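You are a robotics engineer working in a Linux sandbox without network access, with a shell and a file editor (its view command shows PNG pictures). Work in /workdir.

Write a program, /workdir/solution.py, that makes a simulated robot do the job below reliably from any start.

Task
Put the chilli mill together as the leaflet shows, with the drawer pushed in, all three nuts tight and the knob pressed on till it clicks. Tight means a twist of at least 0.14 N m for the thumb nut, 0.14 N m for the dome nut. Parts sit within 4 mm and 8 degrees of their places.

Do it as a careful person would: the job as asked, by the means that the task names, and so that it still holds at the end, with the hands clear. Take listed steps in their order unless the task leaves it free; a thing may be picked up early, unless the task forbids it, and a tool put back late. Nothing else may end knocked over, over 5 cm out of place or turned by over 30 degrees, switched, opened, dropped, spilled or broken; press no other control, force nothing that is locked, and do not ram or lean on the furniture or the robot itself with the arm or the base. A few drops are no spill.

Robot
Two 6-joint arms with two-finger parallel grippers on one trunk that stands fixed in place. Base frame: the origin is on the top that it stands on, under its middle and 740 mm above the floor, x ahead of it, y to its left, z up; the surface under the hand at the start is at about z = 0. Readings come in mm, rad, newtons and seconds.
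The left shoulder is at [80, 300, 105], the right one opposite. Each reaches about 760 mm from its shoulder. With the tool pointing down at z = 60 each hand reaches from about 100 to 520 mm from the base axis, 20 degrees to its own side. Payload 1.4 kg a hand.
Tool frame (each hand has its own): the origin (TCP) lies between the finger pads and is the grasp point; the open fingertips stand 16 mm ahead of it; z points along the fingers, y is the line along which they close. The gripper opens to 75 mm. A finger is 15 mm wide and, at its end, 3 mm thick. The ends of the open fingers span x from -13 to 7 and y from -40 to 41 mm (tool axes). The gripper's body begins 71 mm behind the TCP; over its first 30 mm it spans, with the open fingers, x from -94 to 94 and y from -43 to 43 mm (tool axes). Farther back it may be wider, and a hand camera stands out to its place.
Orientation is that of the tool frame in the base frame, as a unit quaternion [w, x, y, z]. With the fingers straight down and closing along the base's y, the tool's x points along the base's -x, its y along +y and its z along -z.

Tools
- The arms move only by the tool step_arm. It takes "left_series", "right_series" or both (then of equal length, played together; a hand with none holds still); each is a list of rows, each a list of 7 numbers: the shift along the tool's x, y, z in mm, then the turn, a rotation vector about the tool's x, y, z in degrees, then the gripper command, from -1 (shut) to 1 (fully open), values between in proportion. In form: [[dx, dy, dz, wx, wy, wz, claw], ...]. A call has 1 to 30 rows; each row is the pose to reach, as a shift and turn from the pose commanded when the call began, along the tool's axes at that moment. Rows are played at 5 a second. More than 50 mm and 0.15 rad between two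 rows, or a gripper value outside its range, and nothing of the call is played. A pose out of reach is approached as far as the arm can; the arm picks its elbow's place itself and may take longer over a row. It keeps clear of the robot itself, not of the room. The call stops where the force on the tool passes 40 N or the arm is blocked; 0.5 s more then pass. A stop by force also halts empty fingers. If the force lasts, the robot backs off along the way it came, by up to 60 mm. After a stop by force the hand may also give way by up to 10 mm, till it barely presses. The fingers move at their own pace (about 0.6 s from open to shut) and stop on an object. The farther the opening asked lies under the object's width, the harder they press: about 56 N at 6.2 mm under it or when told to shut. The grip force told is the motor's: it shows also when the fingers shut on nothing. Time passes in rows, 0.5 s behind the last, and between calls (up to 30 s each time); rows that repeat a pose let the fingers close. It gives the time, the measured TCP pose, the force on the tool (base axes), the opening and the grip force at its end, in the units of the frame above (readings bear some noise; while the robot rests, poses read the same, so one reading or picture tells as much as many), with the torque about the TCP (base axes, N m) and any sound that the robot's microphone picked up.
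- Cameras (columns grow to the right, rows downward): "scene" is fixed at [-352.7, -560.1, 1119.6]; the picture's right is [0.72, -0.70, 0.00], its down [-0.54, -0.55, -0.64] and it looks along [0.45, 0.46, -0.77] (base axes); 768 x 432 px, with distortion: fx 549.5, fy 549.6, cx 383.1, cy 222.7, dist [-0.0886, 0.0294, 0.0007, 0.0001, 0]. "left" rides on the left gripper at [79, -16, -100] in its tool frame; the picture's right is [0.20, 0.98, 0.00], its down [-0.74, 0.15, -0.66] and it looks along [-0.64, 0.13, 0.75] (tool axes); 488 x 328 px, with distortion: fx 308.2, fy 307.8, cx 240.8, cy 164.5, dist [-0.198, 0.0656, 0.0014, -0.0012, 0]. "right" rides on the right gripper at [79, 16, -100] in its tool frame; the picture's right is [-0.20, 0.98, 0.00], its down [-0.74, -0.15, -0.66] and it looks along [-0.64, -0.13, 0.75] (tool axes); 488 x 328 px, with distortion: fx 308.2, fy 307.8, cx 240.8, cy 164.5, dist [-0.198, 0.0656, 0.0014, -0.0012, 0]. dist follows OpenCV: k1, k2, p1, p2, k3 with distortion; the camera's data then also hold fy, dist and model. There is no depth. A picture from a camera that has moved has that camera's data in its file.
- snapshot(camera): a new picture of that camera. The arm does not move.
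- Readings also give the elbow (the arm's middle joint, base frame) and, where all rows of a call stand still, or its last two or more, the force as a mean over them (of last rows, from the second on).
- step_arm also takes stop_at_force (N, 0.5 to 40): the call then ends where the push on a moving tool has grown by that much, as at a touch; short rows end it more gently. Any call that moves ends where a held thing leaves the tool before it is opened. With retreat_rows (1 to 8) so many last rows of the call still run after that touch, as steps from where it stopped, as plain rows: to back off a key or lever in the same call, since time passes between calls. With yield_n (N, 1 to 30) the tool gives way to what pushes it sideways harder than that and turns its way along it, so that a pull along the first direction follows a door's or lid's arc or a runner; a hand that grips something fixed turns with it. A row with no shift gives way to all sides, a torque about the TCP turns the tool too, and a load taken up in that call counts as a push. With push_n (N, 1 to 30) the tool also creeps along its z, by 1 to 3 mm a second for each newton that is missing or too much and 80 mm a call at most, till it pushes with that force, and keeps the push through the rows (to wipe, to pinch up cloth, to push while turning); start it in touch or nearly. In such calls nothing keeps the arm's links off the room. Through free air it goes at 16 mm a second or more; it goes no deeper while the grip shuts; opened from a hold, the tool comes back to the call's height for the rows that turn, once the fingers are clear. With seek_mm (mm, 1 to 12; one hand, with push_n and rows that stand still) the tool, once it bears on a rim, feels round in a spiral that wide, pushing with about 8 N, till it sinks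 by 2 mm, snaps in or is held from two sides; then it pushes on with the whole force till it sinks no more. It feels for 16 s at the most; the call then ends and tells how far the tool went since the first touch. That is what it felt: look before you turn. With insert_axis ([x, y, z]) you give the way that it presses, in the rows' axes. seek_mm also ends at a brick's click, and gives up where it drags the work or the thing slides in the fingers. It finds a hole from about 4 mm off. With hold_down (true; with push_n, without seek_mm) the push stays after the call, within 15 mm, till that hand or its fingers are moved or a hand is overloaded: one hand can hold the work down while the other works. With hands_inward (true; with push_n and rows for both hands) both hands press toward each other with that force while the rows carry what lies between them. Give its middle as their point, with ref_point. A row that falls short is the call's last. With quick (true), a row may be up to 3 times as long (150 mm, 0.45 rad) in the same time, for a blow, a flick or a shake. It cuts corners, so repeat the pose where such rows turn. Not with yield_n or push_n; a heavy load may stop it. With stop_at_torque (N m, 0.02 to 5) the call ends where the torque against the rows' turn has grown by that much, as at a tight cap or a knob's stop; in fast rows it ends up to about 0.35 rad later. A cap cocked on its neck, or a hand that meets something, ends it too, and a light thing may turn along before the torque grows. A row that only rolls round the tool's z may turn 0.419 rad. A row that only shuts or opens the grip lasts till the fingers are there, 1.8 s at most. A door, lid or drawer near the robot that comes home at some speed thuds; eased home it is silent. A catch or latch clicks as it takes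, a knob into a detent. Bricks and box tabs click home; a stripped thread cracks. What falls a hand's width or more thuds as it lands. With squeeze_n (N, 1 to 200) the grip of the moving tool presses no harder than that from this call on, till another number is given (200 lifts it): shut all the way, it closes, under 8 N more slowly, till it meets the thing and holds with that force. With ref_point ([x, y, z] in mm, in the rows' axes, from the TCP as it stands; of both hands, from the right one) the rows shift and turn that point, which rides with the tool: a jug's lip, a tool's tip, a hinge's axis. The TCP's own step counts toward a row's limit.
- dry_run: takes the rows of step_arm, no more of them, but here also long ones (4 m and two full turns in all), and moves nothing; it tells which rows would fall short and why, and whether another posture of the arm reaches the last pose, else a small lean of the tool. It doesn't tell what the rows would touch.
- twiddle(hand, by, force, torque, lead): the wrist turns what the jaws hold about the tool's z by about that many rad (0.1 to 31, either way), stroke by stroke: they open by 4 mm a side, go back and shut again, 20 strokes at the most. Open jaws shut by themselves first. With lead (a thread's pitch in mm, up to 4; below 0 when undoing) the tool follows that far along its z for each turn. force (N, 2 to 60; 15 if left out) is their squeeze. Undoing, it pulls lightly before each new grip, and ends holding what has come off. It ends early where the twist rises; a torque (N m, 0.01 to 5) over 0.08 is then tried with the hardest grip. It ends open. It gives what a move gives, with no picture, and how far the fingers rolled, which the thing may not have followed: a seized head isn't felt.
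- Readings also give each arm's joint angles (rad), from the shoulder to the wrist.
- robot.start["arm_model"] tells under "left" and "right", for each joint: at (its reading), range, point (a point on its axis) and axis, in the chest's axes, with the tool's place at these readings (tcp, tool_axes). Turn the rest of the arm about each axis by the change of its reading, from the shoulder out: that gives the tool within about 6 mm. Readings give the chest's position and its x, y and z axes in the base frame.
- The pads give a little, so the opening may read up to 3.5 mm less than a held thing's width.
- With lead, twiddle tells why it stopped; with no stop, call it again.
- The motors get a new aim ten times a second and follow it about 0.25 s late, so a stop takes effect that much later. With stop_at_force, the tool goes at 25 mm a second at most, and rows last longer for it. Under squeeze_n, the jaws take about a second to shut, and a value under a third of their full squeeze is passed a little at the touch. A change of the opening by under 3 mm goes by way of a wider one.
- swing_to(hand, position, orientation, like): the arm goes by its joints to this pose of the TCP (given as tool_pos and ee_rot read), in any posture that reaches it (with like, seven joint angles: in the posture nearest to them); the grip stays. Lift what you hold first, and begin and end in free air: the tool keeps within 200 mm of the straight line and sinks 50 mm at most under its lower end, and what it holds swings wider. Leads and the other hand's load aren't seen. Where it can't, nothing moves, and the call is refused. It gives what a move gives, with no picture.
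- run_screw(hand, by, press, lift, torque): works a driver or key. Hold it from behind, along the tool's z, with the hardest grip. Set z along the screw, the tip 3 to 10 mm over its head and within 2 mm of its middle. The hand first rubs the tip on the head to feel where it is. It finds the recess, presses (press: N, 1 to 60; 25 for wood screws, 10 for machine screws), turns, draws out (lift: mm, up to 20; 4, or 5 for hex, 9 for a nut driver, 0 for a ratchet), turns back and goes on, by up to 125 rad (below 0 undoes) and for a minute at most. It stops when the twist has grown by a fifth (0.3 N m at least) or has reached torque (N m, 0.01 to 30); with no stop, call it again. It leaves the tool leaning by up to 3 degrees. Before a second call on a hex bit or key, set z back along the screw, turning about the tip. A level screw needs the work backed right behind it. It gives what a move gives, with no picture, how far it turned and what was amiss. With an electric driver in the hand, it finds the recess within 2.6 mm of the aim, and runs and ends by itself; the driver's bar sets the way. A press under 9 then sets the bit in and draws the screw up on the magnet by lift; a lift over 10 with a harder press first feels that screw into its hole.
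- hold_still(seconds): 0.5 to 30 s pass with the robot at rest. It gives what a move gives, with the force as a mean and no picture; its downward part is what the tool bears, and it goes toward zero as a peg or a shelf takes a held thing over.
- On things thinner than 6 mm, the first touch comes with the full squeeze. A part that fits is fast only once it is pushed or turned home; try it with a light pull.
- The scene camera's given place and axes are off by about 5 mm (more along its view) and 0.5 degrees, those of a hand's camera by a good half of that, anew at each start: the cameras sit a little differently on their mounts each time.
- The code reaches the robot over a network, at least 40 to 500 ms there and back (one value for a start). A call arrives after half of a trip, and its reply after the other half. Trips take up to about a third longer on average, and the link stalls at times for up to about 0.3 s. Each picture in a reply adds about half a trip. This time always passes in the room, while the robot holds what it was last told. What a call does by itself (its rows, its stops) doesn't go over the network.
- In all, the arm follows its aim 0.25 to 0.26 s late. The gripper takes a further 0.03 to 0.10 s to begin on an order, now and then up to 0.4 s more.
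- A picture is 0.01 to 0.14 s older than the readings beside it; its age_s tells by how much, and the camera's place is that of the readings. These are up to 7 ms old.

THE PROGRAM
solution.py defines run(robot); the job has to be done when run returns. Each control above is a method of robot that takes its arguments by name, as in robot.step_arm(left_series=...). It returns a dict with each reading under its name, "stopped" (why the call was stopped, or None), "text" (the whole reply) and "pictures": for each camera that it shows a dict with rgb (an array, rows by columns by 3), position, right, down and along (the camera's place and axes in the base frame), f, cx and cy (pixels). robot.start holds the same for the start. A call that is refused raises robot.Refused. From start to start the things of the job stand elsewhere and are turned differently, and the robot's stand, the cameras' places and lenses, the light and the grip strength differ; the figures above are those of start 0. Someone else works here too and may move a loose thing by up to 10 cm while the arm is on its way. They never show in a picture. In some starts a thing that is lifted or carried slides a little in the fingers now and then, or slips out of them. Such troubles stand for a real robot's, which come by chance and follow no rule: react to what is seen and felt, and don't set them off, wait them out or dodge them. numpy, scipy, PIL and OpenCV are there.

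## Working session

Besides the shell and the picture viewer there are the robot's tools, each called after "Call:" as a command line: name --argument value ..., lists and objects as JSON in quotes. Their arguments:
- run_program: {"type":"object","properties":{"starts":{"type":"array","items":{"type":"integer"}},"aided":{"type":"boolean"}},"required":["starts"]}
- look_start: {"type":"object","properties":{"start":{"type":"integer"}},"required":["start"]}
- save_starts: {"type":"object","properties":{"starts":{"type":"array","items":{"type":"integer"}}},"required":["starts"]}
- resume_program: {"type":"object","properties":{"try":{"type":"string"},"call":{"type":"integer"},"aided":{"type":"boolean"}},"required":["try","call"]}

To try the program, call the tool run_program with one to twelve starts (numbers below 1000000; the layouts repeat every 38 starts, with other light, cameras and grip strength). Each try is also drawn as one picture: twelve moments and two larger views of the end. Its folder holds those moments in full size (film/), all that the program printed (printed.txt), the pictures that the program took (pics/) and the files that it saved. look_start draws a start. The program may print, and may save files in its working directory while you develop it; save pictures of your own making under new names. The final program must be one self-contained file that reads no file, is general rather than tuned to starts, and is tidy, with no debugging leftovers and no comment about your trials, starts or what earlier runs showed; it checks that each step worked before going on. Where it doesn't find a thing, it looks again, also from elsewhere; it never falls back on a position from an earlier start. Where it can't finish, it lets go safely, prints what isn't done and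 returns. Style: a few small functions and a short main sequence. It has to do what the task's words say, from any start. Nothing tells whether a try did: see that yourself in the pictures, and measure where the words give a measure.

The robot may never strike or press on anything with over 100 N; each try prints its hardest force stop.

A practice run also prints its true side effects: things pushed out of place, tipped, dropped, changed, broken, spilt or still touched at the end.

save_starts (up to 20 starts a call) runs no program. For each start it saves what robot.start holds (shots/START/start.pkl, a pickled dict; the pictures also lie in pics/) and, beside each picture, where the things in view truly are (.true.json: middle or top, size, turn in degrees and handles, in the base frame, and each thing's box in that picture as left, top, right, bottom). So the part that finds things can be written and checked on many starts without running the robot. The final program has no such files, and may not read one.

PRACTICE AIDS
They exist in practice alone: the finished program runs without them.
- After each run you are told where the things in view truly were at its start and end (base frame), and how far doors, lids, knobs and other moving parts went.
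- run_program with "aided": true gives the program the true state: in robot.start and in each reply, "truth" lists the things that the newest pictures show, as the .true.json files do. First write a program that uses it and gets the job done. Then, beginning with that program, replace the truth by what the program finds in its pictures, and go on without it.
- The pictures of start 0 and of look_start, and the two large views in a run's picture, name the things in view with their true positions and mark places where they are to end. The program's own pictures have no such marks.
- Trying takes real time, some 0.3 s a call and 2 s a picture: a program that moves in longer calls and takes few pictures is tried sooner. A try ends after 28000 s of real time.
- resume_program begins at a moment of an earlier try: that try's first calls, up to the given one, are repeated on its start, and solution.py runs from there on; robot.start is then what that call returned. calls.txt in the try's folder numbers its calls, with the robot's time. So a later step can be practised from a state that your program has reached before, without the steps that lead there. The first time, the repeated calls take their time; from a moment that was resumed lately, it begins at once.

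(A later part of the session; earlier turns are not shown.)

```bash
cd /workdir/dev; cat src/10_geometry* src/20_shapes*
```

```text
"""Puts the chilli mill together as its leaflet shows.

Lengths are in mm and poses are 4 x 4 matrices. A twist is a shift followed by a rotation vector
in degrees, like a row of step_arm. Things are located by fitting their edges to the pictures.
"""
from contextlib import suppress
from dataclasses import dataclass, field
from functools import cache, cached_property
from itertools import product

import cv2
import numpy as np
from numpy.linalg import inv, norm
from scipy.ndimage import maximum_filter, minimum_filter
from scipy.spatial.transform import Rotation


class Trouble(Exception):
    """A step did not work."""


# ---------------------------------------------------------------- geometry

def unit(v):
    return v / np.maximum(norm(v, axis=-1, keepdims=True), 1e-9)


def frame(axes, origin):
    pose = np.zeros(np.shape(axes)[:-2] + (4, 4))
    pose[..., :3, :3], pose[..., :3, 3], pose[..., 3, 3] = axes, origin, 1
    return pose


def twist(x):
    x = np.asarray(x, float)
    axes = Rotation.from_rotvec(x.reshape(-1, 6)[:, 3:], degrees=True).as_matrix()
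    return frame(axes.reshape(x.shape[:-1] + (3, 3)), x[..., :3])


def untwist(pose):
    turn = Rotation.from_matrix(pose[..., :3, :3].reshape(-1, 3, 3)).as_rotvec(degrees=True)
    return np.concatenate([pose[..., :3, 3], turn.reshape(pose.shape[:-2] + (3,))], -1)


def move(x=0, y=0, z=0, roll=0, pitch=0, yaw=0):
    """The pose of a twist; arrays give an array of poses."""
    return twist(np.stack(np.broadcast_arrays(x, y, z, roll, pitch, yaw), -1))


def apply(pose, points):
    return points @ np.swapaxes(pose[..., :3, :3], -1, -2) + pose[..., None, :3, 3]


def spread(*sigmas):
    return np.diag(np.square(sigmas, dtype=float))


def lean(pose):
    """Degrees between a pose's z and the vertical."""
    return np.degrees(np.arccos(np.clip(pose[..., 2, 2], -1, 1)))


def heading(pose):
    return np.degrees(np.arctan2(pose[..., 1, 0] - pose[..., 0, 1], pose[..., 0, 0] + pose[..., 1, 1]))


def wrap(angle, period=360):
    return (angle + period / 2) % period - period / 2


# ---------------------------------------------------------------- shapes

def lathe(*profile, at=(0, 0, 0), sides=32):
    """A solid of revolution from (radius, height) pairs; six sides give a hexagon by its flats."""
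    angle = np.arange(sides) * 2 * np.pi / sides
    grow = 1 / np.cos(np.pi / sides) ** (1 if sides == 6 else 0.6)
    ring = grow * np.c_[np.cos(angle), np.sin(angle), 0 * angle]
    return np.array([r * ring + (0, 0, z) for r, z in profile]) + at


def tube(inner, outer, z0, z1, **options):
    return lathe((inner, z0), (outer, z0), (outer, z1), (inner, z1), (inner, z0), **options)


def loft(*rectangles):
    """A solid through rectangles given as (x0, x1, y0, y1, z)."""
    return np.array([[(x0, y0, z), (x1, y0, z), (x1, y1, z), (x0, y1, z)]
                     for x0, x1, y0, y1, z in rectangles], float)


def box(x0, x1, y0, y1, z0, z1):
    middle = ((x0 + x1) / 2,) * 2 + ((y0 + y1) / 2,) * 2
    return loft((*middle, z0), (x0, x1, y0, y1, z0), (x0, x1, y0, y1, z1), (*middle, z1))


def mouth(radius, z, **options):
    """The rim of a hole in a flat top."""
    return lathe((radius + 1, z + 0.02), (radius, z + 0.02), (radius, z - 0.5), **options)


def along_x(solid):
    return solid[..., [2, 0, 1]]


def hidden(points, faces):
    """Which points lie behind one of the faces, seen from the origin."""
    normal = np.cross(faces[:, 2] - faces[:, 0], faces[:, 3] - faces[:, 1])
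    depth = (normal * faces[:, 0]).sum(1)
    front = depth < -1e-6
    faces, normal, depth = faces[front], normal[front], depth[front]
    ray = unit(points)
    behind = (points - 0.7 * ray) @ normal.T < depth
    for k in range(4):
        behind &= ray @ np.cross(faces[:, k], faces[:, k - 1]).T >= -1e-9
    return behind.any(1)


class Shape:
    """Solids as faces that hide, edge pieces that show and rounded blocks to keep clear of."""

    def __init__(self, *solids, step=1.5):
        faces, edges = [], []
        for rings in solids:
            onward = np.roll(rings, -1, 1)
            quads = np.stack([rings[:-1], onward[:-1], onward[1:], rings[1:]], 2)
            normal = unit(np.cross(quads[:, :, 2] - quads[:, :, 0], quads[:, :, 3] - quads[:, :, 1]))
            faces.append(quads.reshape(-1, 4, 3))
            edges.append(np.stack([rings[:-1], rings[1:], normal, np.roll(normal, 1, 1)], 2).reshape(-1, 4, 3))
            n = len(normal) - (not np.allclose(rings[0], rings[-1]))
            edges.append(np.stack([rings[1:], onward[1:], normal, np.roll(normal, -1, 0)], 2)[:n].reshape(-1, 4, 3))
        self.faces = np.concatenate(faces)
        start, end, left, right = np.concatenate(edges).transpose(1, 0, 2)
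        bend = (left * right).sum(1)
        count = np.ceil(norm(end - start, axis=1) / step - 1e-3).astype(int) * (bend < 0.9999)
        edge = np.repeat(np.arange(len(count)), count)
        self.pieces = (end - start)[edge] / count[edge, None]
        rank = np.arange(len(edge)) - (np.cumsum(count) - count)[edge]
        self.points = start[edge] + (rank[:, None] + 0.5) * self.pieces
        self.normals, self.sharp = np.stack([left[edge], right[edge]]), bend[edge] < 0.8
        low, high = (np.array([end(s, axis=(0, 1)) for s in solids]) for end in (np.min, np.max))
        round_ = np.array([s.shape[1] > 4 and np.ptp(s[0, :, 2]) == np.ptp(s[1, :, 2]) == 0 for s in solids])
        self.blocks = (low + high) / 2, (high - low) / 2, round_ * (high - low)[:, 1] / 2
        self.middle = (low.min(0) + high.max(0)) / 2
        self.radius = norm(self.points - self.middle, axis=1).max()

    def outline(self, eye):
        """Indices of the edge pieces that show from eye."""
        facing = (self.normals * unit(eye - self.points)).sum(2)
        rim = (facing[0] > 0) != (facing[1] > 0)
        index = np.flatnonzero(rim | self.sharp & (facing > 0.05).all(0))
        return index[~hidden(self.points[index] - eye, self.faces - eye)]

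    def distance(self, points):
        """Signed distance of points from the blocks."""
        nearest = np.inf
        for middle, half, corner in zip(*self.blocks):
            x, y, z = (abs(points[..., k] - middle[k]) - half[k] for k in range(3))
            flat = corner_distance(x + corner, y + corner) - corner
            nearest = np.minimum(nearest, corner_distance(flat, z))
        return nearest


def corner_distance(a, b):
    return np.sqrt(np.maximum(a, 0) ** 2 + np.maximum(b, 0) ** 2) + np.minimum(np.maximum(a, b), 0)


def case_shape():
    plate = loft((-54, 54, -79, 79, 72.15), (-55.4, 55.4, -80.9, 80.9, 72.15), (-55.4, 55.4, -80.9, 80.9, 79.8),
                 (-18.9, 18.9, -18.9, 18.9, 79.8), (-18.9, 18.9, -18.9, 18.9, 72.15), (0, 0, 0, 0, 72.15))
    body = along_x(loft((-29.5, 29.5, 21.3, 60.6, 35), (-29.5, 29.5, 21.3, 60.6, -54.8),
                        (-79.5, 79.5, 21.29, 72.14, -54.8), (-79.5, 79.5, 21.29, 72.14, 54.8), (0, 0, 50, 50, 54.8)))
    plinth = loft(*[(d - 76.1, 65.2 - d, d - 91, 91 - d, z) for d, z in
                    [(9, 0), (3, 0), (0.9, 0.9), (0, 3), (0, 4.5), (0.9, 6.3), (3, 7), (20, 7)]])
    studs = [lathe((3.9, 79.81), (2.7, 79.81), (2.7, 96.7), (1.9, 98), (0, 98), at=(0, y, 0), sides=16) for y in (66, -66)]
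    return Shape(plate, body, box(-73.2, 54.8, -79.5, 79.5, 7, 21.3), plinth, *studs, mouth(14.8, 72.15), step=3)


def drawer_solids():
    tray = loft((0, 0, 0, 0, 0), (-25.2, 65, -27.9, 27.9, 0), (-25.2, 65, -27.9, 27.9, 35.4),
                (-25.19, 61.5, -24.3, 24.3, 35.4), (-25.19, 61.5, -24.3, 24.3, 3.8), (0, 0, 0, 0, 3.8))
    pull = along_x(lathe((0, -54), (7, -54), (8.9, -51.9), (8.9, -42.9), (4.8, -42.9), (4.8, -32.4), sides=20))
    return tray, box(-32.4, -25.2, -32.7, 32.7, 0, 41.4), pull + (0, 0, 22.9)


def finger_shape(side):
    return Shape(loft(*[(x0, x1, *sorted((side * y0, side * y1)), z) for x0, x1, y0, y1, z in [
        (0, 0, 9, 9, -62), (-71.9, 6.6, 3.7, 27.7, -62), (-28.7, 6.7, 0.57, 7.2, -13),
        (-5.2, 6.5, -0.3, 2.6, 13.6), (0, 0, 1, 1, 13.6)]]))


CASE = case_shape()
BOARD = Shape(loft(*[(-159.4, 159.4, -379.5, 379.5, z) for z in (1, 8.6)], (0, 0, 0, 0, 8.6)), step=8)
BOARD_TOP, CASE_TOP = 10, 79.8
BOARD_UNDER_CASE = move(19.5, 0, -BOARD_TOP)
FINGERS = {side: finger_shape(side) for side in (1, -1)}
PALM = Shape(box(-94, 12, -50, 50, -82, -58), step=50)
HAND = Shape(box(-94, 12, -65, 65, -105, -58), box(-72, 7, -50, 50, -58, -13), box(-29, 7, -42, 42, -13, 14),
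             box(-90, 0, -45, 45, -260, -105), box(0, 108, -40, 40, -135, -82), step=50)
LINK = Shape(box(-40, 300, -45, 45, -45, 45), step=50)
ARM_FOOT = Shape(box(-38, 38, -102, 102, 0, 22), box(-45, 45, -45, 45, 0, 75), lathe((0, 0), (50, 0), (50, 140), (0, 140)), step=50)
MAST_FOOT = Shape(lathe((0, 0), (52, 0), (52, 35), (0, 35)), lathe((0, 35), (36, 35), (36, 120), (0, 120)), step=50)
MAST = Shape(lathe((0, 0), (34, 0), (34, 600), (0, 600)), step=50)
DRAWER_LANE = Shape(box(-200, -50, -48, 48, 12, 60), step=50)
UNSEEN = Shape(box(-160, 160, -380, 380, 0, 140), step=50)
CLUTTER = Shape(lathe((0, 0), (22, 0), (22, 34), (0, 34), sides=8), step=50)
LEAFLET_ROOM = Shape(box(0, 120, -310, 310, 0, 290), step=50)


STEEL, IRON, BRASS, RED = (0.02, -0.02, -0.45), (0, 0.05, -1.35), (0.23, -0.98, -0.45), (0.98, -0.04, -1.45)
OAK, WALNUT = (0.27, -0.39, -0.85), (0.3, -0.24, -0.88)


@dataclass(frozen=True, eq=False)
class Kind:
    """A kind of part. Its frame is upright as fitted, with z through the place where it is gripped."""
    name: str
    shape: Shape
    tint: tuple             # as View.tints gives it
    symmetry: int           # yaws that look alike
    width: float            # between the fingers
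    heights: tuple          # of the finger pads
    tipping: float          # the lean from which it still falls back upright
    grip_step: int = 10     # degrees between the directions it can be gripped from


DRAWER = Kind('drawer', Shape(*drawer_solids(), step=2.5), OAK, 1, 56, (22, 28), 50, 180)
PULL = Kind('drawer pull', Shape(*(s + (66, 0, 0) for s in drawer_solids())), BRASS, 1, 0, (21,), 0)
SPINDLE = Kind('spindle', Shape(
    lathe((0, 0), (13.7, 0), (13.7, 6.8), (6.2, 22.4), (0, 22.4)), lathe((5.9, 22.4), (5.9, 99.1), (5.3, 99.6), (0, 99.6)),
    lathe((3.9, 99.6), (3.9, 109.4), (0, 109.4), sides=6),
    lathe((2.9, 109.4), (2.9, 120.4), (2, 121.9), (0, 121.9), sides=16)), STEEL, 6, 12, (54, 64), 10)
RING = Kind('burr ring', Shape(box(-17.8, 17.8, -17.8, 17.8, 0, 17.3), mouth(14.7, 17.3)), STEEL, 4, 36, (14, 16), 55, 90)
HOPPER = Kind('hopper', Shape(
    lathe((0, 0), (29.3, 0), (29.3, 58.1), (26.8, 58.1), (25.6, 25), (0, 25)), box(-8.8, 8.8, -61, 61, 0, 4.69),
    *[tube(3.4, 11, 0, 4.7, at=(0, y, 0), sides=20) for y in (66, -66)], step=2), RED, 2, 58.5, (42, 48), 40)
NUT = Kind('thumb nut', Shape(lathe((3.2, 0), (8.2, 0), (8.2, 5.1)), tube(3.2, 12.35, 5.1, 15)), BRASS, 36, 24.7, (10, 12), 38)
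LID = Kind('lid', Shape(tube(6.5, 25, 0, 5.5), tube(6.5, 29.6, 5.5, 8.1), tube(6.5, 11.85, 8.1, 20.9)), IRON, 36, 23.7, (17, 19), 70)
SPACER = Kind('spacer ring', Shape(tube(7.3, 16.8, 0, 11)), BRASS, 36, 33.6, (7.5, 9), 65)
CRANK = Kind('crank', Shape(
    lathe((0, 0), (10.8, 0), (10.8, 11.7), (0, 11.7)), mouth(4.25, 11.7, sides=6), box(-6.75, 6.75, -85.7, -5, 0.3, 5.4),
    lathe((4.9, 5.41), (3.9, 5.41), (3.9, 25.1), (2.9, 25.9), (0, 25.9), at=(0, -78.1, 0), sides=16)), STEEL, 1, 21.6, (8, 9.5), 45)
DOME = Kind('dome nut', Shape(lathe((0, 0), (12.4, 0), (12.4, 13.3), (9.9, 17.1), (4.95, 20), (0, 20.2))), STEEL, 36, 24.8, (8, 10), 50)
KNOB = Kind('knob', Shape(lathe((0, 0), (9.8, 0), (11.5, 11.4), (14.1, 21.5), (13.9, 28.7), (10.5, 34.1), (0, 35.1))),
            WALNUT, 36, 28, (23, 26), 20)
CRANK_PIN = Kind('crank pin', Shape(lathe((0, 5), (3.9, 5), (3.9, 26), (0, 26))), STEEL, 36, 7.8, (17, 19), 0)
PARTS = (DRAWER, SPINDLE, RING, HOPPER, NUT, NUT, LID, SPACER, CRANK, DOME, KNOB)


@dataclass(eq=False)
class Thing:
    shape: Shape
    pose: np.ndarray
    kind: Kind = None
    failed: list = field(default_factory=list)      # (carry, penalty, degrees it extends to) that did not work

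    @property
    def middle(self):
        return apply(self.pose, self.shape.middle)[0]

    def distance(self, points):
        return self.shape.distance((points - self.pose[:3, 3]) @ self.pose[:3, :3])
```

```bash
cd /workdir/dev; cat src/40_arm*
```

```text
# ---------------------------------------------------------------- arms

PAD = 9                     # the middle of the finger pads lies this far ahead of the TCP
OPEN = 75
AXES = (2, 1, 1, 1, 0, 2)   # of the joints: swivel, shoulder, elbow, wrist pitch, wrist yaw, roll
STIFFNESS = np.array([80, 80, 80, 10, 10, 10])     # of the joints, N m per rad
# How far a joint sags, and how far friction keeps it behind its aim: in rad, without and per unit of leverage.
SAG = np.array([(0, -3.3, -22, -4.5, 0, 0), (0, 7.9, 22.4, 26.3, 0, 0)]) / 1000
DRAG = np.array([(5, 1.2, 5.6, 7.5, 17, 14), (0, 16.2, 12, 50, 0, 0)]) / 1000
# Errors of the readings: joint offsets, sag of the pitch joints, place of the base, and a rest that varies with posture.
ERRORS = spread(*[0.025] * 6, *[0.015] * 3, 11, 11, 3, *[0.004] * 6)


def spin(axis, angle):
    """Poses turned about one coordinate axis by angles in radians."""
    pose = np.zeros(np.shape(angle) + (4, 4)) + np.eye(4)
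    a, b = (axis + 1) % 3, (axis + 2) % 3
    pose[..., a, a] = pose[..., b, b] = np.cos(angle)
    pose[..., b, a], pose[..., a, b] = np.sin(angle), -np.sin(angle)
    return pose


def hand_balls(side, opening):
    """The hand as rows of (x, y, z, radius, room wanted) in the tool's frame."""
    balls = []
    for z, count in ((13.2, 4), (8, 4), (2, 4), (-5, 5), (-13, 5), (-24, 5), (-38, 5), (-54, 4)):
        radius = np.interp(z, (-62, -13, 13.6), (14, 3.6, 1.5))
        back = np.interp(z, (-62, -13, 13.6), (-74, -33, -7))
        balls += [(x, y * (opening / 2 + radius), z, radius, np.interp(z, (-30, 13), (12, 4)))
                  for x in np.linspace(back + radius, 7 - radius, count) for y in (1, -1)]
    balls += [(x, y, -86, 20, 14) for x in (-78, -44, -8) for y in (-30, 0, 30)]
    balls += [(-44, 0, z, 38, 15) for z in (-115, -160)]
    y = -16 if side == 'left' else 16
    return np.array(balls + [(85, y, -107, 26, 12), (55, y, -108, 9, 12), (30, y, -116, 9, 12), (5, y, -124, 9, 12)])


def hand_cover(tool, opening):
    """The parts of the hand that show in its camera."""
    return [Thing(shape, tool @ move(y=side * opening / 2)) for side, shape in FINGERS.items()] + [Thing(PALM, tool)]


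class Arm:
    """One arm: its kinematics, the errors of its readings as learnt from pictures, and its moves."""

    def __init__(self, robot, side):
        self.robot, self.side, self.twin = robot, side, None
        model, chest = robot.start['arm_model'][side], np.array(robot.start['chest position'])
        joints = [0, 1, 3, 4, 5, 6]
        points, axes = np.array(model['point'])[joints] + chest, np.array(model['axis'])[joints]
        tool = frame(Rotation.from_matrix(np.transpose(model['tool_axes'])).as_matrix(), model['tcp'] + chest)
        wrist = points[4] + axes[4] * ((points[5] - points[4]) @ axes[4])
        self.base = points[0] * (1, 1, 0)
        self.shoulder = norm((points[1] - self.base)[:2]), points[1, 2]
        self.lengths = norm(np.diff([*points[1:4], wrist], axis=0), axis=1)
        self.offset = (tool[:3, 3] - wrist) @ tool[:3, :3]
        self.links = [move(*self.base), move(self.shoulder[0], 0, self.shoulder[1]), move(self.lengths[0]),
                      move(self.lengths[1]), move(self.lengths[2], pitch=90), move()]
        self.read = self.inverse(tool)
        ranges = np.array(model['range'])[joints]
        middle = (self.read + ranges.mean(1) - np.array(model['at'])[joints]) * (0, 1, 1, 1, 0, 0)
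        self.limits = middle - np.ptp(ranges, axis=1) / 2, middle + np.ptp(ranges, axis=1) / 2
        self.limits[0][2] = 0.25                                # the elbow stays bent

        self.stated_mount = inv(tool) @ View(robot.start['pictures'][side]).pose
        self.mount, self.mount_spread = self.stated_mount, spread(2, 2, 3.5, 0.2, 0.2, 0.2)
        self.error, self.error_spread = np.zeros(18), ERRORS
        self.sighted_at, self.white = self.read, np.full(3, 160)
        self.aim, self.adrift = self.read, True                 # adrift: the commanded pose is not known exactly
        self.trim = np.zeros((2, 6))                            # corrects SAG and DRAG
        self.claw, self.opening = 1.0, robot.start[side + '_width']
        self.load, self.grip = None, None                       # the thing held, and its pose in the tool's frame

    def chain(self, joints):
        """The frames of the six joints and of the tool."""
        frames, pose = [], np.eye(4)
        for k, link in enumerate(self.links):
            pose = pose @ link @ spin(AXES[k], joints[..., k])
            frames.append(pose)
        return frames + [pose @ move(*self.offset)]

    def forward(self, joints):
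        return self.chain(joints)[-1]

    def inverse(self, tool):
        """Joint angles for tool poses; the elbow is straight for a pose out of reach."""
        x, y, z = np.moveaxis(apply(tool, -self.offset[None])[..., 0, :] - self.base, -1, 0)
        swivel = np.arctan2(y, x)
        local = spin(2, -swivel) @ tool
        pitch = np.arctan2(-local[..., 2, 2], local[..., 0, 2])
        yaw = np.arcsin(np.clip(-local[..., 1, 2], -1, 1))
        roll = np.arctan2(local[..., 1, 0], local[..., 1, 1])
        upper, fore, hand = self.lengths
        out, down = np.hypot(x, y) - self.shoulder[0] - hand * np.cos(pitch), self.shoulder[1] - z - hand * np.sin(pitch)
        elbow = np.arccos(np.clip((out ** 2 + down ** 2 - upper ** 2 - fore ** 2) / (2 * upper * fore), -1, 1))
        shoulder = np.arctan2(down, out) - np.arctan2(fore * np.sin(elbow), upper + fore * np.cos(elbow))
        return np.stack([swivel, shoulder, elbow, pitch - shoulder - elbow, yaw, roll], -1)

    def leverage(self, joints):
        """A measure of the weight that each joint bears."""
        reach = self.lengths * np.cos(np.cumsum(joints[..., 1:4], -1)) * (1, 1, 2)
        leverage = np.zeros(joints.shape)
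        leverage[..., 1:4] = np.cumsum(reach[..., ::-1], -1)[..., ::-1] / 300
        return leverage

    def bias(self, read, error):
        """True joint angles less their readings."""
        return error[..., :6] + error[..., 12:] + error[..., [6, 6, 7, 8, 6, 6]] * self.leverage(read)

    def tool_at(self, read, error=None):
        """Where the tool truly is at these readings."""
        error = self.error if error is None else error
        tool = self.forward(read + self.bias(read, error))
        tool[..., :3, 3] += error[..., 9:12]
        return tool

    def joints_for(self, tool):
        """The readings at which the tool is truly at these poses."""
        true = self.inverse(move(*-self.error[9:12]) @ tool)
        return true - self.bias(true - self.bias(true, self.error), self.error)

    def nearest(self, tool, point=(0, 0, 0)):
        """Joints for tool poses, leaning the tool about a point of it as far as the joint limits ask."""
        place = (tool @ move(*point))[..., :3, 3]
        for _ in range(6):
            joints = np.clip(self.joints_for(tool), self.limits[0] + 0.05, self.limits[1] - 0.05)
            axes = self.tool_at(joints)[..., :3, :3]
            tool = frame(axes, place - axes @ point)
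        return joints

    def slack(self, joints):
        return np.minimum(joints - self.limits[0], self.limits[1] - joints)

    def self_gap(self, joints):
        """About the room that the hand has before the robot keeps it off its upper arm, trunk or other shoulder."""
        frames = self.chain(joints)
        hand = apply(frames[6], np.linspace((0, 0, -70), -self.offset, 4))
        x, y, z = np.moveaxis(apply(inv(frames[1]), hand), -1, 0)
        upper = np.hypot(x - np.clip(x, 0, self.lengths[0]), np.hypot(y, z)) - 134
        trunk = norm(hand[..., :2], axis=-1) - (100, 100, 110, 120)
        shoulder = norm((hand - self.base * (1, -1, 1))[..., :2], axis=-1) - 134
        return np.minimum.reduce([upper, trunk, shoulder]).min(-1)

    def allows(self, tool):
        """Ask the robot whether it lets the tool come down to a pose."""
        above, there = self.nearest(np.array([move(z=120) @ tool, tool]))
        path = np.r_[np.linspace(self.read, above, 5)[1:], np.linspace(above, there, 5)[1:]]
        rows = untwist(inv(self.forward(self.aim)) @ self.forward(path + self.lead(path, self.ways(path))))
        text = self.robot.dry_run(**{self.side + '_series': np.c_[rows, np.zeros(8)].tolist()})['text']
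        return 'last pose' not in text or 'another posture' in text

    @property
    def tool(self):
        return self.tool_at(self.read)

    def balls(self, joints, opening):
        """Middles, radii and room wanted of balls that cover the hand and the arm."""
        frames = self.chain(joints + self.bias(joints, self.error))
        hand = hand_balls(self.side, opening)
        middles = [apply(frames[6], hand[:, :3])]
        middles += [apply(frames[k], np.outer(np.linspace(0.4, 1, 4), (self.lengths[k - 1], 0, 0))) for k in (1, 2)]
        return (np.concatenate(middles, -2) + self.error[9:12],
                np.r_[hand[:, 3], [45] * 8], np.r_[hand[:, 4], [20] * 8])

    def body(self):
        """The arm as things that the other one keeps clear of."""
        frames = self.chain(self.read + self.bias(self.read, self.error))
        return [Thing(shape, move(*self.error[9:12]) @ frames[k]) for shape, k in ((LINK, 1), (LINK, 2), (HAND, 6))]

    def call(self, control, **arguments):
        """Use one of the robot's controls and take in its readings; a stop cancels the aims of both arms."""
        try:
            reply = getattr(self.robot, control)(**arguments)
        except self.robot.Refused as refusal:
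            self.adrift = True
            raise Trouble('a move is refused: %s' % refusal)
        axes = Rotation.from_quat(np.roll(reply[self.side + '_ee_rot'], -1)).as_matrix()
        self.read = self.inverse(frame(axes, reply[self.side + '_tool_pos']))
        self.opening = reply[self.side + '_width']
        if self.load:
            self.load.pose = self.tool @ self.grip
        if reply['stopped']:
            self.adrift = self.twin.adrift = True
        if 'out of reach' in reply['text']:
            self.adrift = True
            raise Trouble('a place is out of reach for the %s arm' % self.side)
        return reply

    def reset_aim(self):
        """Command the pose that the arm has."""
        self.aim, here = self.read, self.forward(self.read)
        with suppress(Trouble):
            self.call('swing_to', hand=self.side, position=here[:3, 3].tolist(),
                      orientation=np.roll(Rotation.from_matrix(here[:3, :3]).as_quat(), 1).tolist())
            self.adrift = False

    def command(self, aims, claws=None, **options):
        """Send joint aims as they are, in rows short enough for step_arm."""
        claws = np.broadcast_to(self.claw if claws is None else claws, len(aims))
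        if self.adrift:
            self.reset_aim()
        rows, last = [], self.aim
        for aim, claw in zip(np.clip(aims, self.limits[0] + 0.003, self.limits[1] - 0.003), claws):
            count = int(strides(self.forward(np.linspace(last, aim, 9))).sum() * (0.39 if 'quick' in options else 1.15)) + 1
            rows += [(joints, claw) for joints in np.linspace(last, aim, count + 1)[1:]]
            last = aim
        for first in range(0, len(rows), 30):
            joints, claws = map(np.array, zip(*rows[first:first + 30]))
            series = np.c_[untwist(inv(self.forward(self.aim)) @ self.forward(joints)), claws]
            self.aim, self.claw = joints[-1], claws[-1]
            reply = self.call('step_arm', **{self.side + '_series': series.tolist()}, **options)
            if reply['stopped']:
                break
        return reply

    def lead(self, joints, way):
        """How far the aims must lie beyond joints that move a way, from -1 to 1."""
        leverage = self.leverage(joints)
        return way * (DRAG[0] + DRAG[1] * abs(leverage) + self.trim[1]) - SAG[0] - SAG[1] * leverage + self.trim[0]

    def ways(self, path):
        return np.clip(np.diff(path, axis=0, prepend=self.read[None]) / 0.0015, -1, 1)

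    def ahead(self, path):
        """The aims that take the joints along a path in spite of friction, sag and the wrist's lag."""
        lag = np.diff(path, axis=0, append=path[-1:]) * (0, 0, 0, 0.45, 0.45, 0.45)
        return path + self.lead(path, self.ways(path)) + lag

    def follow(self, path, rest=2, **options):
        aims = self.ahead(np.atleast_2d(path))
        return self.command([*aims, *[aims[-1]] * rest], **options)

    def line(self, goal, speed=100):
        """Joints for rows along a straight line to a tool pose, at about that many mm a second."""
        start = self.tool
        change = untwist(inv(start) @ goal)
        count = int(max(norm(change[:3]), 3 * norm(change[3:])) * 5 / speed) + 1
        return self.nearest(start @ twist(np.outer(np.arange(1, count + 1) / count, change)))

    def settle(self, path, within=1.0):
        """Follow a path through free air, then creep up on its end, learning the trim."""
        trim = self.trim
        for _ in range(5):
            way = self.ways(path)[-1]
            self.follow(path, rest=1)
            path, miss = path[-1:], np.clip(path[-1] - self.read, -0.012, 0.012) * (abs(way) == 1)
            self.trim = np.clip(0.97 * self.trim + 0.35 * np.array([miss, miss * way]), -0.012, 0.012)
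            off = norm((self.forward(path[0]) - self.forward(self.read))[:3, 3])
            if off < within:
                return
        if off > 5:
            self.trim = trim
            raise Trouble('the %s arm does not get to its place' % self.side)

    def strain(self, joints, point, force):
        """How far the aims must lie beyond these joints to exert a force at a point."""
        frames = self.chain(joints)
        torques = [np.cross(point - f[:3, 3], force) @ f[:3, axis] for f, axis in zip(frames, AXES)]
        return np.array(torques) / 1000 / STIFFNESS

    def skid(self, point):
        """How a point of the hand gives way for each mm that it is pushed up."""
        yielded = self.tool_at(self.read + self.strain(self.read, point, (0, 0, 0.1)))
        shift = apply(yielded @ inv(self.tool), point)[0] - point
        return shift / shift[2]

    def set_opening(self, opening, **options):
        claw = np.clip(2 * opening / OPEN - 1, -1, 1)
        if claw != self.claw or options:
            self.command([self.read + self.lead(self.read, 0)] * 2, claw, **options)

    def snapshot(self):
        view = View(self.robot.snapshot(camera=self.side)['pictures'][self.side])
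        self.read = self.inverse(view.pose @ inv(self.stated_mount))
        self.anchor(view)
        return view

    def anchor(self, view):
        """Place the camera, the fingers and the load where the arm is now believed to be."""
        tool = self.tool
        view.pose = tool @ self.mount
        view.cover = hand_cover(tool, self.opening)
        if self.load:
            self.load.pose = tool @ self.grip

    def sight_fingers(self, view):
        """Learn from the fingers' edges how the camera sits on the hand."""
        edges = view.edges(view.cover[:2])
        edges = edges[apply(inv(self.tool), edges[:, 0])[:, 2] > -50]
        fit = fit_edges(view, edges, view.pose, self.mount_spread)
        if fit.support > 0.3:
            self.mount, self.mount_spread = self.mount @ inv(twist(fit.twist)), fit.spread + spread(*[0.1] * 3, *[0.02] * 3)
            self.anchor(view)
        return fit

    def sight(self, view, fixed, others):
        """Learn the arm's errors from where fixed things show; doubt what was learnt before if they fit badly."""
        keep = np.exp(-norm(self.read - self.sighted_at) / 0.5)
        fade = np.r_[np.ones(12), [keep] * 6]
        self.error, self.error_spread = self.error * fade, fade[:, None] * self.error_spread * fade
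        self.error_spread[12:, 12:] += spread(4, 4, 4, 4, 4, 8) * (1.25 - keep ** 2) / 1e6
        self.sighted_at = self.read
        self.anchor(view)
        error, tool, edges, best = self.error, self.tool, view.edges(fixed, others), Fit(np.zeros(6), None, 0.3)
        slopes = -untwist(inv(tool) @ self.tool_at(self.read, error + 1e-4 * np.eye(18))).T / 1e-4
        for known, handicap in ((self.error_spread, 0), (self.error_spread + ERRORS / 2, 0.1)):
            prior = slopes @ known @ slopes.T
            fit = fit_edges(view, edges, tool, prior)
            if fit.support - handicap > best.support and fit.length > 250 + 4000 * handicap:
                best, gain = fit, known @ slopes.T @ inv(prior)
                self.error, self.error_spread = error + gain @ fit.twist, known - gain @ (prior - fit.spread) @ gain.T
            if best.support > 0.47 or fit.length < 650:
                break
        self.anchor(view)
        return best


def strides(tools):
    """The steps between tool poses as shares of the longest row that step_arm takes."""
    steps = untwist(inv(tools[:-1]) @ tools[1:])
    return np.maximum(norm(steps[:, :3], axis=1) / 50, norm(steps[:, 3:], axis=1) / 8.5)
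```

```bash
cd /workdir/dev; cat src/50_plan*
```

```text
# ---------------------------------------------------------------- planning

BLOCKED = 1000              # the cost of a pose that collides or is out of reach
TOO_DEAR = 100
AZIMUTHS = np.arange(0, 360, 10)
TILTS = np.arange(-172.5, 181, 7.5)
SKEWS = [move(z=PAD - abs(angle) / 7, roll=angle) @ move(z=-PAD) for angle in (0, 12, -12, 24, -24, 36, -36)]


@cache
def grips(kind):
    """Tool poses in a part's frame by (azimuth, tilt, height), and what each costs by itself."""
    azimuth, tilt, height = np.meshgrid(AZIMUTHS, TILTS, kind.heights, indexing='ij')
    tools = move(z=height, yaw=azimuth) @ move(pitch=180 - tilt) @ move(z=-PAD)
    hand = hand_balls('left', kind.width + 6.5)
    gap = kind.shape.distance(apply(tools, hand[:, :3])) - hand[:, 3]
    clear = (gap > np.where(hand[:, 2] > -70, 2.5, 8)).all(-1) & (azimuth % kind.grip_step == 0)
    return tools, np.where(clear, ((tilt - 8) / 45) ** 2 + 0.05 * (height - kind.heights[0]), BLOCKED)


def without(things, *unwanted):
    return [thing for thing in things if thing not in unwanted]


def lifted(pose, rise=30):
    """The way straight up from a pose."""
    return move(z=np.linspace(0, rise, 3)) @ pose


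def shortfall(share):
    """The cost of having only this share of the room wanted."""
    return (np.maximum(1 - share, 0) ** 2).sum(-1) + BLOCKED * (share < 0).any(-1)


class Bench:
    """What is known of the things around the robot."""

    def __init__(self, robot):
        self.robot = robot
        self.arms = [Arm(robot, side) for side in ('left', 'right')]
        self.arms[0].twin, self.arms[1].twin = self.arms[::-1]
        self.case = self.board = None
        self.loose, self.fitted, self.clutter, self.lost, self.mistakes = [], [], [], [], []

    def near_arms(self):
        return [arm for arm in self.arms if abs(arm.base[1] - self.case.pose[1, 3]) < 760]

    def things(self):
        return [self.case, *self.fitted, *self.loose]

    def missing(self):
        kinds = [part.kind for part in self.loose + self.fitted]
        return [kind for kind in dict.fromkeys(PARTS) if kinds.count(kind) < PARTS.count(kind)]

    def off_board(self, points):
        """How far points lie outside the board's outline; below zero inside it."""
        x, y, _ = np.moveaxis(abs((points - self.board.pose[:3, 3]) @ self.board.pose[:3, :3]), -1, 0)
        return corner_distance(x - 160, y - 380)

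    def level(self, points):
        """The height of the table, the board or the case under points."""
        return BOARD_TOP * (self.off_board(points) < 0) + CASE_TOP * (self.case.distance(points * (1, 1, 0) + (0, 0, 60)) < 0)

    def way_out(self, part):
        """Poses straight up from a part till it is free; over the case that is above all of the mill."""
        foot = part.pose[:3, 3]
        rise = self.case.pose[2, 3] + (200 if self.fitted[1:] else 110) - foot[2] if self.level(foot) > CASE_TOP else 0
        return lifted(part.pose, max(rise, 30))

    def resting(self, shape, pose):
        """A pose moved up or down till the shape stands on what lies under it."""
        points = apply(pose, shape.points[::3])
        return move(z=(self.level(points) - points[:, 2]).max()) @ pose

    def forget(self, part):
        """A part is not where it was thought to be."""
        self.loose.remove(part)
        self.lost.append(part)
        self.mistakes.append(part)

    def fixtures(self):
        trunk = move(*np.mean([arm.error[9:11] for arm in self.arms], 0))
        return [Thing(MAST_FOOT, trunk), Thing(MAST, trunk @ move(z=80, pitch=-20)),
                *(Thing(ARM_FOOT, trunk @ move(*arm.base)) for arm in self.arms)]

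    def obstacles(self):
        return [*self.things(), *self.clutter, *self.fixtures(), Thing(LEAFLET_ROOM, self.board.pose @ move(178, pitch=18))]

    def crowding(self, points, radii, room, obstacles):
        """The cost of balls coming near the table, the board and the obstacles."""
        share = (np.minimum(points[..., 2], self.board.distance(points)) - radii) / np.maximum(room - 2.5, 1.5)
        radii, room = np.broadcast_to(radii, share.shape), np.broadcast_to(room, share.shape)
        for thing in obstacles:
            near = ((points - thing.middle) ** 2).sum(-1) < (thing.shape.radius + radii + room) ** 2
            if near.any():
                share[near] = np.minimum(share[near], (thing.distance(points[near]) - radii[near]) / room[near])
        return shortfall(share)

    def posture_cost(self, arm, joints, opening, obstacles):
        """What postures cost for being near joint limits or obstacles."""
        cost = 4 * shortfall((arm.slack(joints) - 0.03) / 0.15) + 0.4 * np.maximum(6 - arm.self_gap(joints), 0)
        free = cost < BLOCKED
        if free.any():
            cost[free] += self.crowding(*arm.balls(joints[free], opening), obstacles) / 2
        return cost

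    def stance_costs(self, kind, way, obstacles, so_far=0, skew=move()):
        """By (arm, azimuth, tilt, height), so_far plus the cost of gripping a part at way[0] and holding it along the way."""
        tools, own = grips(kind)
        tools = tools @ skew
        costs = np.where((own < BLOCKED) & (tools[..., :3, 2] @ way[0][2, :3] < -0.2), np.zeros((2, 1, 1, 1)) + so_far, BLOCKED)
        wide = min(kind.width + 12, OPEN)
        stances = [(way[0], 0, wide), (move(z=12) @ way[0], 38, wide)] + [(pose, 0, kind.width) for pose in way[1:]]
        for arm, cost in zip(self.arms, costs):
            for pose, back, opening in stances:
                free = cost < TOO_DEAR
                if free.any():
                    joints = arm.joints_for(pose @ tools[free] @ move(z=-back))
                    cost[free] += self.posture_cost(arm, joints, opening, obstacles + (arm.twin.body() if arm.twin.load else [])) / 2
            free = cost < TOO_DEAR
            middle, eyes = apply(way[0], kind.shape.middle), (way[0] @ tools[free] @ arm.mount)[:, None, :3, 3]
            sight = middle + np.linspace(0.2, 0.8, 7)[:, None] * (eyes - middle)
            cost[free] += np.minimum(self.crowding(sight, 4, 10, obstacles), 4)
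        return np.where(costs < TOO_DEAR, costs, BLOCKED)

    def route(self, arm, goal):
        """Joint rows from here to the goal, raised as far as what lies between asks."""
        ends = arm.tool_at(np.array([arm.read, goal]))
        inward = unit((arm.base - ends[:, :3, 3]) * (1, 1, 0))
        obstacles = without(self.obstacles() + arm.twin.body(), arm.load)
        best, least = None, np.inf
        for height, pull in [(0, 0)] + [(h, p) for h in (70, 120, 170, 220, 270, 330, 400) for p in (0, 70, -60)]:
            raised = ends.copy()
            raised[:, 2, 3] = np.maximum(raised[:, 2, 3], height)
            vias = [arm.read, *arm.nearest(raised)[:1], *arm.nearest(frame(raised[:, :3, :3], raised[:, :3, 3] + pull * inward)),
                    *arm.nearest(raised)[1:], goal] if height else [arm.read, goal]
            path = np.concatenate([np.linspace(a, b, int(2.4 * strides(arm.forward(np.linspace(a, b, 5))).sum()) + 2)[1:]
                                   for a, b in zip(vias, vias[1:]) if abs(a - b).max() > 0.01] or [[goal]])
            if 0.3 * len(path) >= least:
                continue
            points, radii, room = arm.balls(path, arm.opening)
            if arm.load:
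                carried = arm.load.shape.points[::len(arm.load.shape.points) // 60]
                points = np.concatenate([points, apply(arm.tool_at(path) @ arm.grip, carried)], 1)
                radii, room = np.r_[radii, [0] * len(carried)], np.r_[room, [4] * len(carried)]
            costs = self.crowding(points, radii, room + 16, obstacles)
            costs[:min(np.argmin(costs >= BLOCKED), 4)] /= 20      # the way out of a tight place
            cost = 0.3 * len(path) + 3 * costs.sum() + np.maximum(6 - arm.self_gap(path), 0).sum()
            if cost < least:
                best, least = path, cost
        if least >= 3 * BLOCKED:
            raise Trouble('there is no free way for the %s arm' % arm.side)
        return best[(len(best) - 1) % 2::2]


@dataclass
class Carry:
    """One way to take a part from where it lies to a goal."""
    cost: float
    arm: Arm
    tool: np.ndarray        # the grip, in the part's frame
    goal: np.ndarray
    final: bool = True      # or the goal is a stopover
    skew: np.ndarray = field(default_factory=move)      # the hand closes leaning sideways, and that tips the part

    def pick(self, part):
        return part.pose @ self.tool @ self.skew


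def cheapest(costs):
    return np.unravel_index(costs.argmin(), costs.shape)


def free_places(bench, part, obstacles, count=6):
    """Places on the board with room for a part, near it and the mill but apart from each other."""
    x, y = np.meshgrid(np.arange(-110, 111, 20), np.arange(-340, 341, 20))
    places = apply(bench.board.pose, np.c_[x.ravel(), y.ravel(), np.full(x.size, 25)])
    room = np.min([15 - bench.off_board(places), *(thing.distance(places) for thing in obstacles)], 0) - part.kind.width / 2
    worth = np.minimum(room, 65) - 0.08 * sum(norm(places - thing.middle, axis=1) for thing in (part, bench.case))
    found = []
    while len(found) < count and (room > 20).any():
        found.append(places[np.argmax(np.where(room > 20, worth, -np.inf))])
        room[norm(places - found[-1], axis=1) < 100] = 0
    return found


def stopovers(bench, part, leans):
    """Poses in which a part may be let go on the board, each with the pose that it then rests in."""
    obstacles = [Thing(DRAWER_LANE, bench.case.pose), *without(bench.obstacles(), part)]
    hinges = [unit(np.cross(part.pose[2, :3], (0, 0, 1)))] if lean(part.pose) < 160 else np.r_[np.eye(3)[:2], -np.eye(3)[:2]]
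    for place, angle, hinge, yaw in product(free_places(bench, part, obstacles), leans, hinges, range(0, 360, 30)):
        held, rest = (bench.resting(part.shape, move(*place, yaw=yaw) @ twist([0, 0, 0, *a * hinge]) @ move(*-part.shape.middle))
                      for a in (angle, angle * (angle > part.kind.tipping)))
        points = apply(held, part.shape.points[::8])
        if bench.off_board(points).max() < -4 and all(thing.distance(points).min() > 16 for thing in obstacles):
            yield held, rest


def pick_costs(bench, part, obstacles):
    """What each grip costs where a part lies, and the index of the skew that it needs."""
    (tools, own), costs = grips(part.kind), []
    for index, skew in enumerate(SKEWS):
        costs.append(bench.stance_costs(part.kind, bench.way_out(part), obstacles, own + 4 * ((index + 1) // 2), skew))
        for carry, penalty, angle in part.failed:
            near = norm(untwist(inv(tools @ skew) @ carry.tool @ carry.skew)[..., 3:], axis=-1) < angle
            costs[-1][bench.arms.index(carry.arm)] += penalty * near
        if costs[0].min() < 6:
            break
    return np.min(costs, 0), np.argmin(costs, 0)


def plan(bench, part, way, aside=False):
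    """The cheapest carry that brings a part to way[0] or, failing that, to where it can be gripped better."""
    kind, obstacles = part.kind, without(bench.obstacles(), part)
    tools, own = grips(kind)
    turns = np.arange(0, len(AZIMUTHS), len(AZIMUTHS) // kind.symmetry)
    there = bench.stance_costs(kind, way, obstacles)
    there = np.array([np.roll(there, -turn, 1) for turn in turns])
    here, skews = pick_costs(bench, part, obstacles)
    direct = here + there + BLOCKED * (aside | (skews > 0))
    turn, side, *grip = cheapest(direct)
    best = Carry(direct.min(), bench.arms[side], tools[tuple(grip)], way[0] @ move(yaw=AZIMUTHS[turns[turn]]))
    for leans, fee in (([0], 5), ([0.8 * kind.tipping, 90], 12)):
        if best.cost < fee + 1 or leans[0] and lean(part.pose) < 40:
            break
        for held, rest in stopovers(bench, part, leans):
            first = bench.stance_costs(kind, lifted(held), obstacles, np.where(here + fee < best.cost, here, BLOCKED))
            if first.min() + fee < min(best.cost, TOO_DEAR):
                second = bench.stance_costs(kind, lifted(rest), obstacles, own + there.min(0)).min()
                cost = fee + first.min() + min(second, 60 + lean(rest) / 5)
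                if cost < best.cost:
                    side, *grip = cheapest(first)
                    best = Carry(cost, bench.arms[side], tools[tuple(grip)], held, False, SKEWS[skews[(side, *grip)]])
    return best
```

```bash
cd /workdir/dev; cat src/60_find* src/70_handle*
```

```text
# ---------------------------------------------------------------- finding

def balance(bench, arm, view):
    """Take the view's white from the board, or else from the camera's last picture of it."""
    x, y = np.meshgrid(np.arange(-150, 151, 20), np.arange(-370, 371, 20))
    points = apply(bench.board.pose, np.c_[x.ravel(), y.ravel(), np.full(x.size, BOARD_TOP)])
    points = points[view.unhidden(points, [bench.case, *view.cover, *view.near])]
    if len(points) > 30:
        arm.white = np.median(view.sample(view.smooth, view.pixels(points)[None])[0], 0)
    view.white = arm.white


def look(bench, arm):
    """A picture from the hand, its camera placed by the mill and, away from that, by the board."""
    view = arm.snapshot()
    if not arm.load and arm.opening > 25:
        arm.sight_fingers(view)
    view.near = bench.fixtures() + arm.twin.body() + arm.body()[:1]
    fixed = [bench.case, *(part for part in bench.fitted if part.kind not in (CRANK, KNOB))]
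    if norm((arm.tool - bench.case.pose)[:2, 3]) > 130:
        fixed.append(bench.board)
    arm.sight(view, fixed, without(bench.things(), *fixed))
    balance(bench, arm, view)
    return view


def travel(bench, arm, tool):
    make_room(bench, arm)
    stopped = arm.follow(bench.route(arm, arm.nearest(tool)))['stopped']
    if stopped:
        raise Trouble('the %s arm was stopped on its way' % arm.side)


def guesses_for(bench, part):
    """Poses that a resting part may have, with the play of their tilt: as believed, or leaning on the board's edge."""
    pose, foot = part.pose, part.pose[:3, 3]
    level = min((0, BOARD_TOP), key=lambda z: abs(z - foot[2]))
    upright = move(*foot[:2], (level + foot[2]) / 2, yaw=heading(pose))
    guesses = [(upright, 0.7) if lean(pose) < 3 and abs(level - foot[2]) < 5 else (pose, 3)]
    if lean(pose) < 40 and foot[2] < 16 and -6 < bench.off_board(foot) < 0.6 * part.kind.width:
        hinge = np.cross((0, 0, 1), unit(bench.off_board(foot + np.eye(3)) - bench.off_board(foot)))
        for angle in (0, 17, 30):
            leaning = twist([*part.middle, *angle * hinge]) @ move(yaw=heading(pose)) @ move(*-part.shape.middle)
            guesses.append((bench.resting(part.shape, leaning), 3.5))
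    return guesses


def track(bench, view, part, sigma):
    """Correct a resting part's pose from a picture; tell whether it was seen."""
    guesses, others, best = guesses_for(bench, part), without(bench.things(), part), 0.3
    for play, handicap in ((sigma, 0), (3 * sigma, 0.08)):
        for index, (guess, tilt) in enumerate(guesses):
            prior = spread(play, play, max(2, play / 2), tilt, tilt, min(1.5 * play, 12))
            pose, fit = fit_thing(view, Thing(part.shape, guess, part.kind), prior, others, guesses=int(2 + play / 4))
            if fit.support - handicap - 0.02 * bool(index) > best:
                best, part.pose = fit.support - handicap, pose
        if best > 0.45:
            break
    return best > 0.3


def close_look(bench, point, used=()):
    """A picture of a point from near by, if possible from another side than the views used so far."""
    azimuth, tilt = np.meshgrid(np.arange(0, 360, 20), (-15, 0, 15, 30))
    tools = move(*point, yaw=azimuth.ravel()) @ move(pitch=180 - tilt.ravel()) @ move(z=np.array([[-75], [-120]]))
    tools, obstacles, costs = tools.reshape(-1, 4, 4), bench.obstacles(), []
    for arm in bench.arms:
        joints, rays = arm.joints_for(tools), (tools @ arm.mount)[:, :3, 3] - point
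        cost = bench.posture_cost(arm, joints, OPEN, obstacles) + 0.5 * abs(joints - arm.read).max(1) + norm(rays, axis=1) / 40
        solid = [thing for thing in obstacles if thing.distance(point) > 3]
        cost += np.minimum(bench.crowding(point + np.linspace(0.15, 0.8, 8)[:, None] * rays[:, None], 4, 10, solid), 10)
        cost += sum(6 * np.maximum(unit(rays) @ unit(view.pose[:3, 3] - point) - 0.5, 0) for view in used)
        costs.append(cost + 4 * abs(unit(rays)[:, 2] - 0.7) + BLOCKED * bool(arm.load))
    side, best = cheapest(np.array(costs))
    if costs[side][best] >= BLOCKED:
        raise Trouble('a place cannot be looked at')
    arm = bench.arms[side]
    arm.set_opening(OPEN)
    travel(bench, arm, tools[best])
    return look(bench, arm)


def make_room(bench, arm):
    """Take the other arm out of this one's way."""
    other = arm.twin
    parked = other.nearest(move(*other.base, yaw=55 * np.sign(other.base[1])) @ move(170, 0, 250, pitch=160))
    if other in bench.near_arms() and not other.load and abs(other.read - parked)[:4].max() > 0.2:
        other.follow(bench.route(other, parked), rest=0)


# ---------------------------------------------------------------- handling

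def regard_load(bench, arm):
    """Check that the load is still held, and correct the grip from a new picture."""
    load = arm.load
    if abs(arm.opening + 1 - load.kind.width) > 5:
        raise Trouble('the %s is not in the fingers' % load.kind.name)
    view, others = look(bench, arm), without(bench.things(), load)
    pad = arm.tool @ move(z=PAD)
    down = unit(-pad[2, :3] * (1, 0, 1))
    slips = [(1.5, 0, move())] + [(5, 0.1 + slide / 600 + abs(swing) / 900, move(*slide * down, pitch=swing))
                                  for swing in (0, 20, -20, 45, -45) for slide in (0, 10, 20, 30)]
    best = 0.25
    for play, handicap, slip in slips:
        prior = spread(play, 0.4, play, 0.5, 1.5 * play, 0.5)
        prior[3:, 3:] += 9 * np.outer(load.pose[2, :3] @ pad[:3, :3], load.pose[2, :3] @ pad[:3, :3])
        pose, fit = fit_thing(view, Thing(load.shape, pad @ slip @ inv(pad) @ load.pose, load.kind), prior, others, pad)
        if fit.support - handicap > best and fit.length > 60:
            best, arm.grip = fit.support - handicap, inv(arm.tool) @ pose
        if best > 0.42:
            break
    load.pose = arm.tool @ arm.grip


def check_grip(bench, carry):
    """Make sure that the load sits in the fingers about as planned."""
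    arm = carry.arm
    regard_load(bench, arm)
    slip = untwist(move(z=-PAD) @ arm.grip @ carry.tool @ move(z=PAD))
    if norm(slip[:3]) > 7 or norm(slip[3:]) > 16:
        raise Trouble('the %s has slid in the fingers' % arm.load.kind.name)


def approach(bench, part, carry):
    """Bring the open hand before a part; tell whether that lies as it was planned for."""
    arm, expected = carry.arm, part.pose
    openings = np.minimum(part.kind.width + np.array([26, 20, 16, 12]), OPEN)
    joints, obstacles = arm.joints_for(carry.pick(part))[None], without(bench.obstacles(), part)
    arm.set_opening(min(openings, key=lambda opening: bench.posture_cost(arm, joints, opening, obstacles)[0] - opening / 20))
    part.failed.append((carry, 6, 25))
    travel(bench, arm, move(z=12) @ carry.pick(part) @ move(z=-38))
    if not track(bench, look(bench, arm), part, 5):
        bench.forget(part)
        return False
    change = untwist(inv(expected) @ part.pose)
    if norm(change[:3]) > 12 or norm(change[3:]) > 15:
        part.failed.clear()
    return bool(part.failed)


def lift(bench, arm):
    arm.follow(arm.line(bench.way_out(arm.load)[-1] @ inv(arm.load.pose) @ arm.tool, 70))


def take(bench, part, carry):
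    arm = carry.arm
    for _ in range(3):
        arm.settle(arm.line(carry.pick(part), 70), 1.5)
        track(bench, look(bench, arm), part, 2)
        off = untwist(inv(carry.pick(part)) @ arm.tool)
        if norm(off[:3]) < 2.2:
            break
    arm.set_opening(0, squeeze_n=200)
    arm.load, arm.grip = part, inv(carry.tool @ twist(off * (1, 0, 1, 0, 1, 0)))
    lift(bench, arm)
    check_grip(bench, carry)


def align(bench, arm, pose, within):
    """Bring the load to a pose in the air, by sight."""
    for _ in range(4):
        arm.settle(arm.line(pose @ inv(arm.grip), 60), 0.8 * within)
        regard_load(bench, arm)
        miss = norm((arm.load.pose - pose)[:3, 3] * (1, 1, 0.4))
        if miss < within + 0.4:
            return
    if miss > within + 2.5:
        raise Trouble('the %s cannot be lined up' % arm.load.kind.name)


def steer(arm, poses, **options):
    """Take the load through poses, whatever it touches."""
    return arm.follow(arm.nearest(poses @ inv(arm.grip), arm.grip[:3, 3]), **options)


def let_go(bench, arm):
    """Open the hand and draw it back along the line that leaves the most room."""
    arm.load = None
    arm.set_opening(arm.opening + 15)
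    tool, obstacles = arm.tool, bench.obstacles() + arm.twin.body()
    back, up = -tool[:3, 2], np.array([0, 0, 1])
    level = unit((back - 0.3 * tool[:3, 0]) * (1, 1, 0))

    def cost(path):
        points, radii, room = arm.balls(path, arm.opening)
        on_the_way = np.minimum(bench.crowding(points, radii, room, obstacles), 30).mean()
        return on_the_way + 0.1 * min(bench.crowding(points[-1], radii, room + 16, obstacles), 300) + len(path) / 10

    paths = [arm.line(move(*length * unit(way)) @ tool, 70) for length in (40, 70)
             for way in (back + 0.15 * up, back + up, up, back + level, level + 0.3 * up)]
    arm.follow(min(paths, key=cost), rest=1)


def set_down(bench, arm, pose):
    """Put the load on the board, and see how it comes to rest."""
    part = arm.load
    travel(bench, arm, move(z=25) @ pose @ inv(arm.grip))
    regard_load(bench, arm)
    align(bench, arm, move(z=6) @ pose, 2)
    steer(arm, move(z=np.array([4, 2, 0, -1, -1.5])) @ pose)
    let_go(bench, arm)
    part.failed.clear()
    if not track(bench, look(bench, arm), part, 4):
        bench.forget(part)


def put_by(bench, arm):
    """Set the load down wherever the grip that the hand has allows."""
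    part = arm.load
    poses = np.array([held for held, _ in stopovers(bench, part, (0, 0.8 * part.kind.tipping, 90))])
    costs = bench.posture_cost(arm, arm.joints_for(poses @ inv(arm.grip)), OPEN, without(bench.obstacles(), part))
    set_down(bench, arm, poses[np.argmin(costs + lean(poses) / 3 + norm((poses - part.pose)[:, :3, 3], axis=1) / 100)])


def choose(bench, parts, way, aside=False):
    """The part and the carry that cost the least, among those that the robot allows."""
    for _ in range(30):
        part, carry = min(((part, plan(bench, part, way, aside)) for part in parts), key=lambda option: option[1].cost)
        if carry.cost >= BLOCKED:
            break
        make_room(bench, carry.arm)
        ends = way @ inv(way[0]) @ carry.goal if carry.final else carry.goal[None]
        if all(map(carry.arm.allows, (carry.pick(part), *ends @ carry.tool))):
            return part, carry
        part.failed.append((carry, BLOCKED, 9))
    raise Trouble('no grip on the %s leads to its place' % parts[0].kind.name)


def fetch(bench, kind, way):
    """Pick up a part with a grip that suits its goal, gripping it anew on the way if need be."""
    for _ in range(7):
        part, carry = choose(bench, locate(bench, kind), way)
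        if approach(bench, part, carry):
            take(bench, part, carry)
            if carry.final:
                return carry
            set_down(bench, carry.arm, carry.goal)
    raise Trouble('the %s cannot be picked up' % kind.name)


def recover(bench):
    """After a mishap, get both hands empty and clear."""
    for arm in bench.arms:
        part = arm.load
        if part in bench.loose and abs(arm.opening + 1 - part.kind.width) < 5:
            with suppress(Trouble):
                lift(bench, arm)
                put_by(bench, arm)
        if arm.load in bench.loose:
            bench.forget(arm.load)
        if arm.load or bench.crowding(*arm.balls(arm.read, arm.opening), bench.things()) >= BLOCKED:
            let_go(bench, arm)
```

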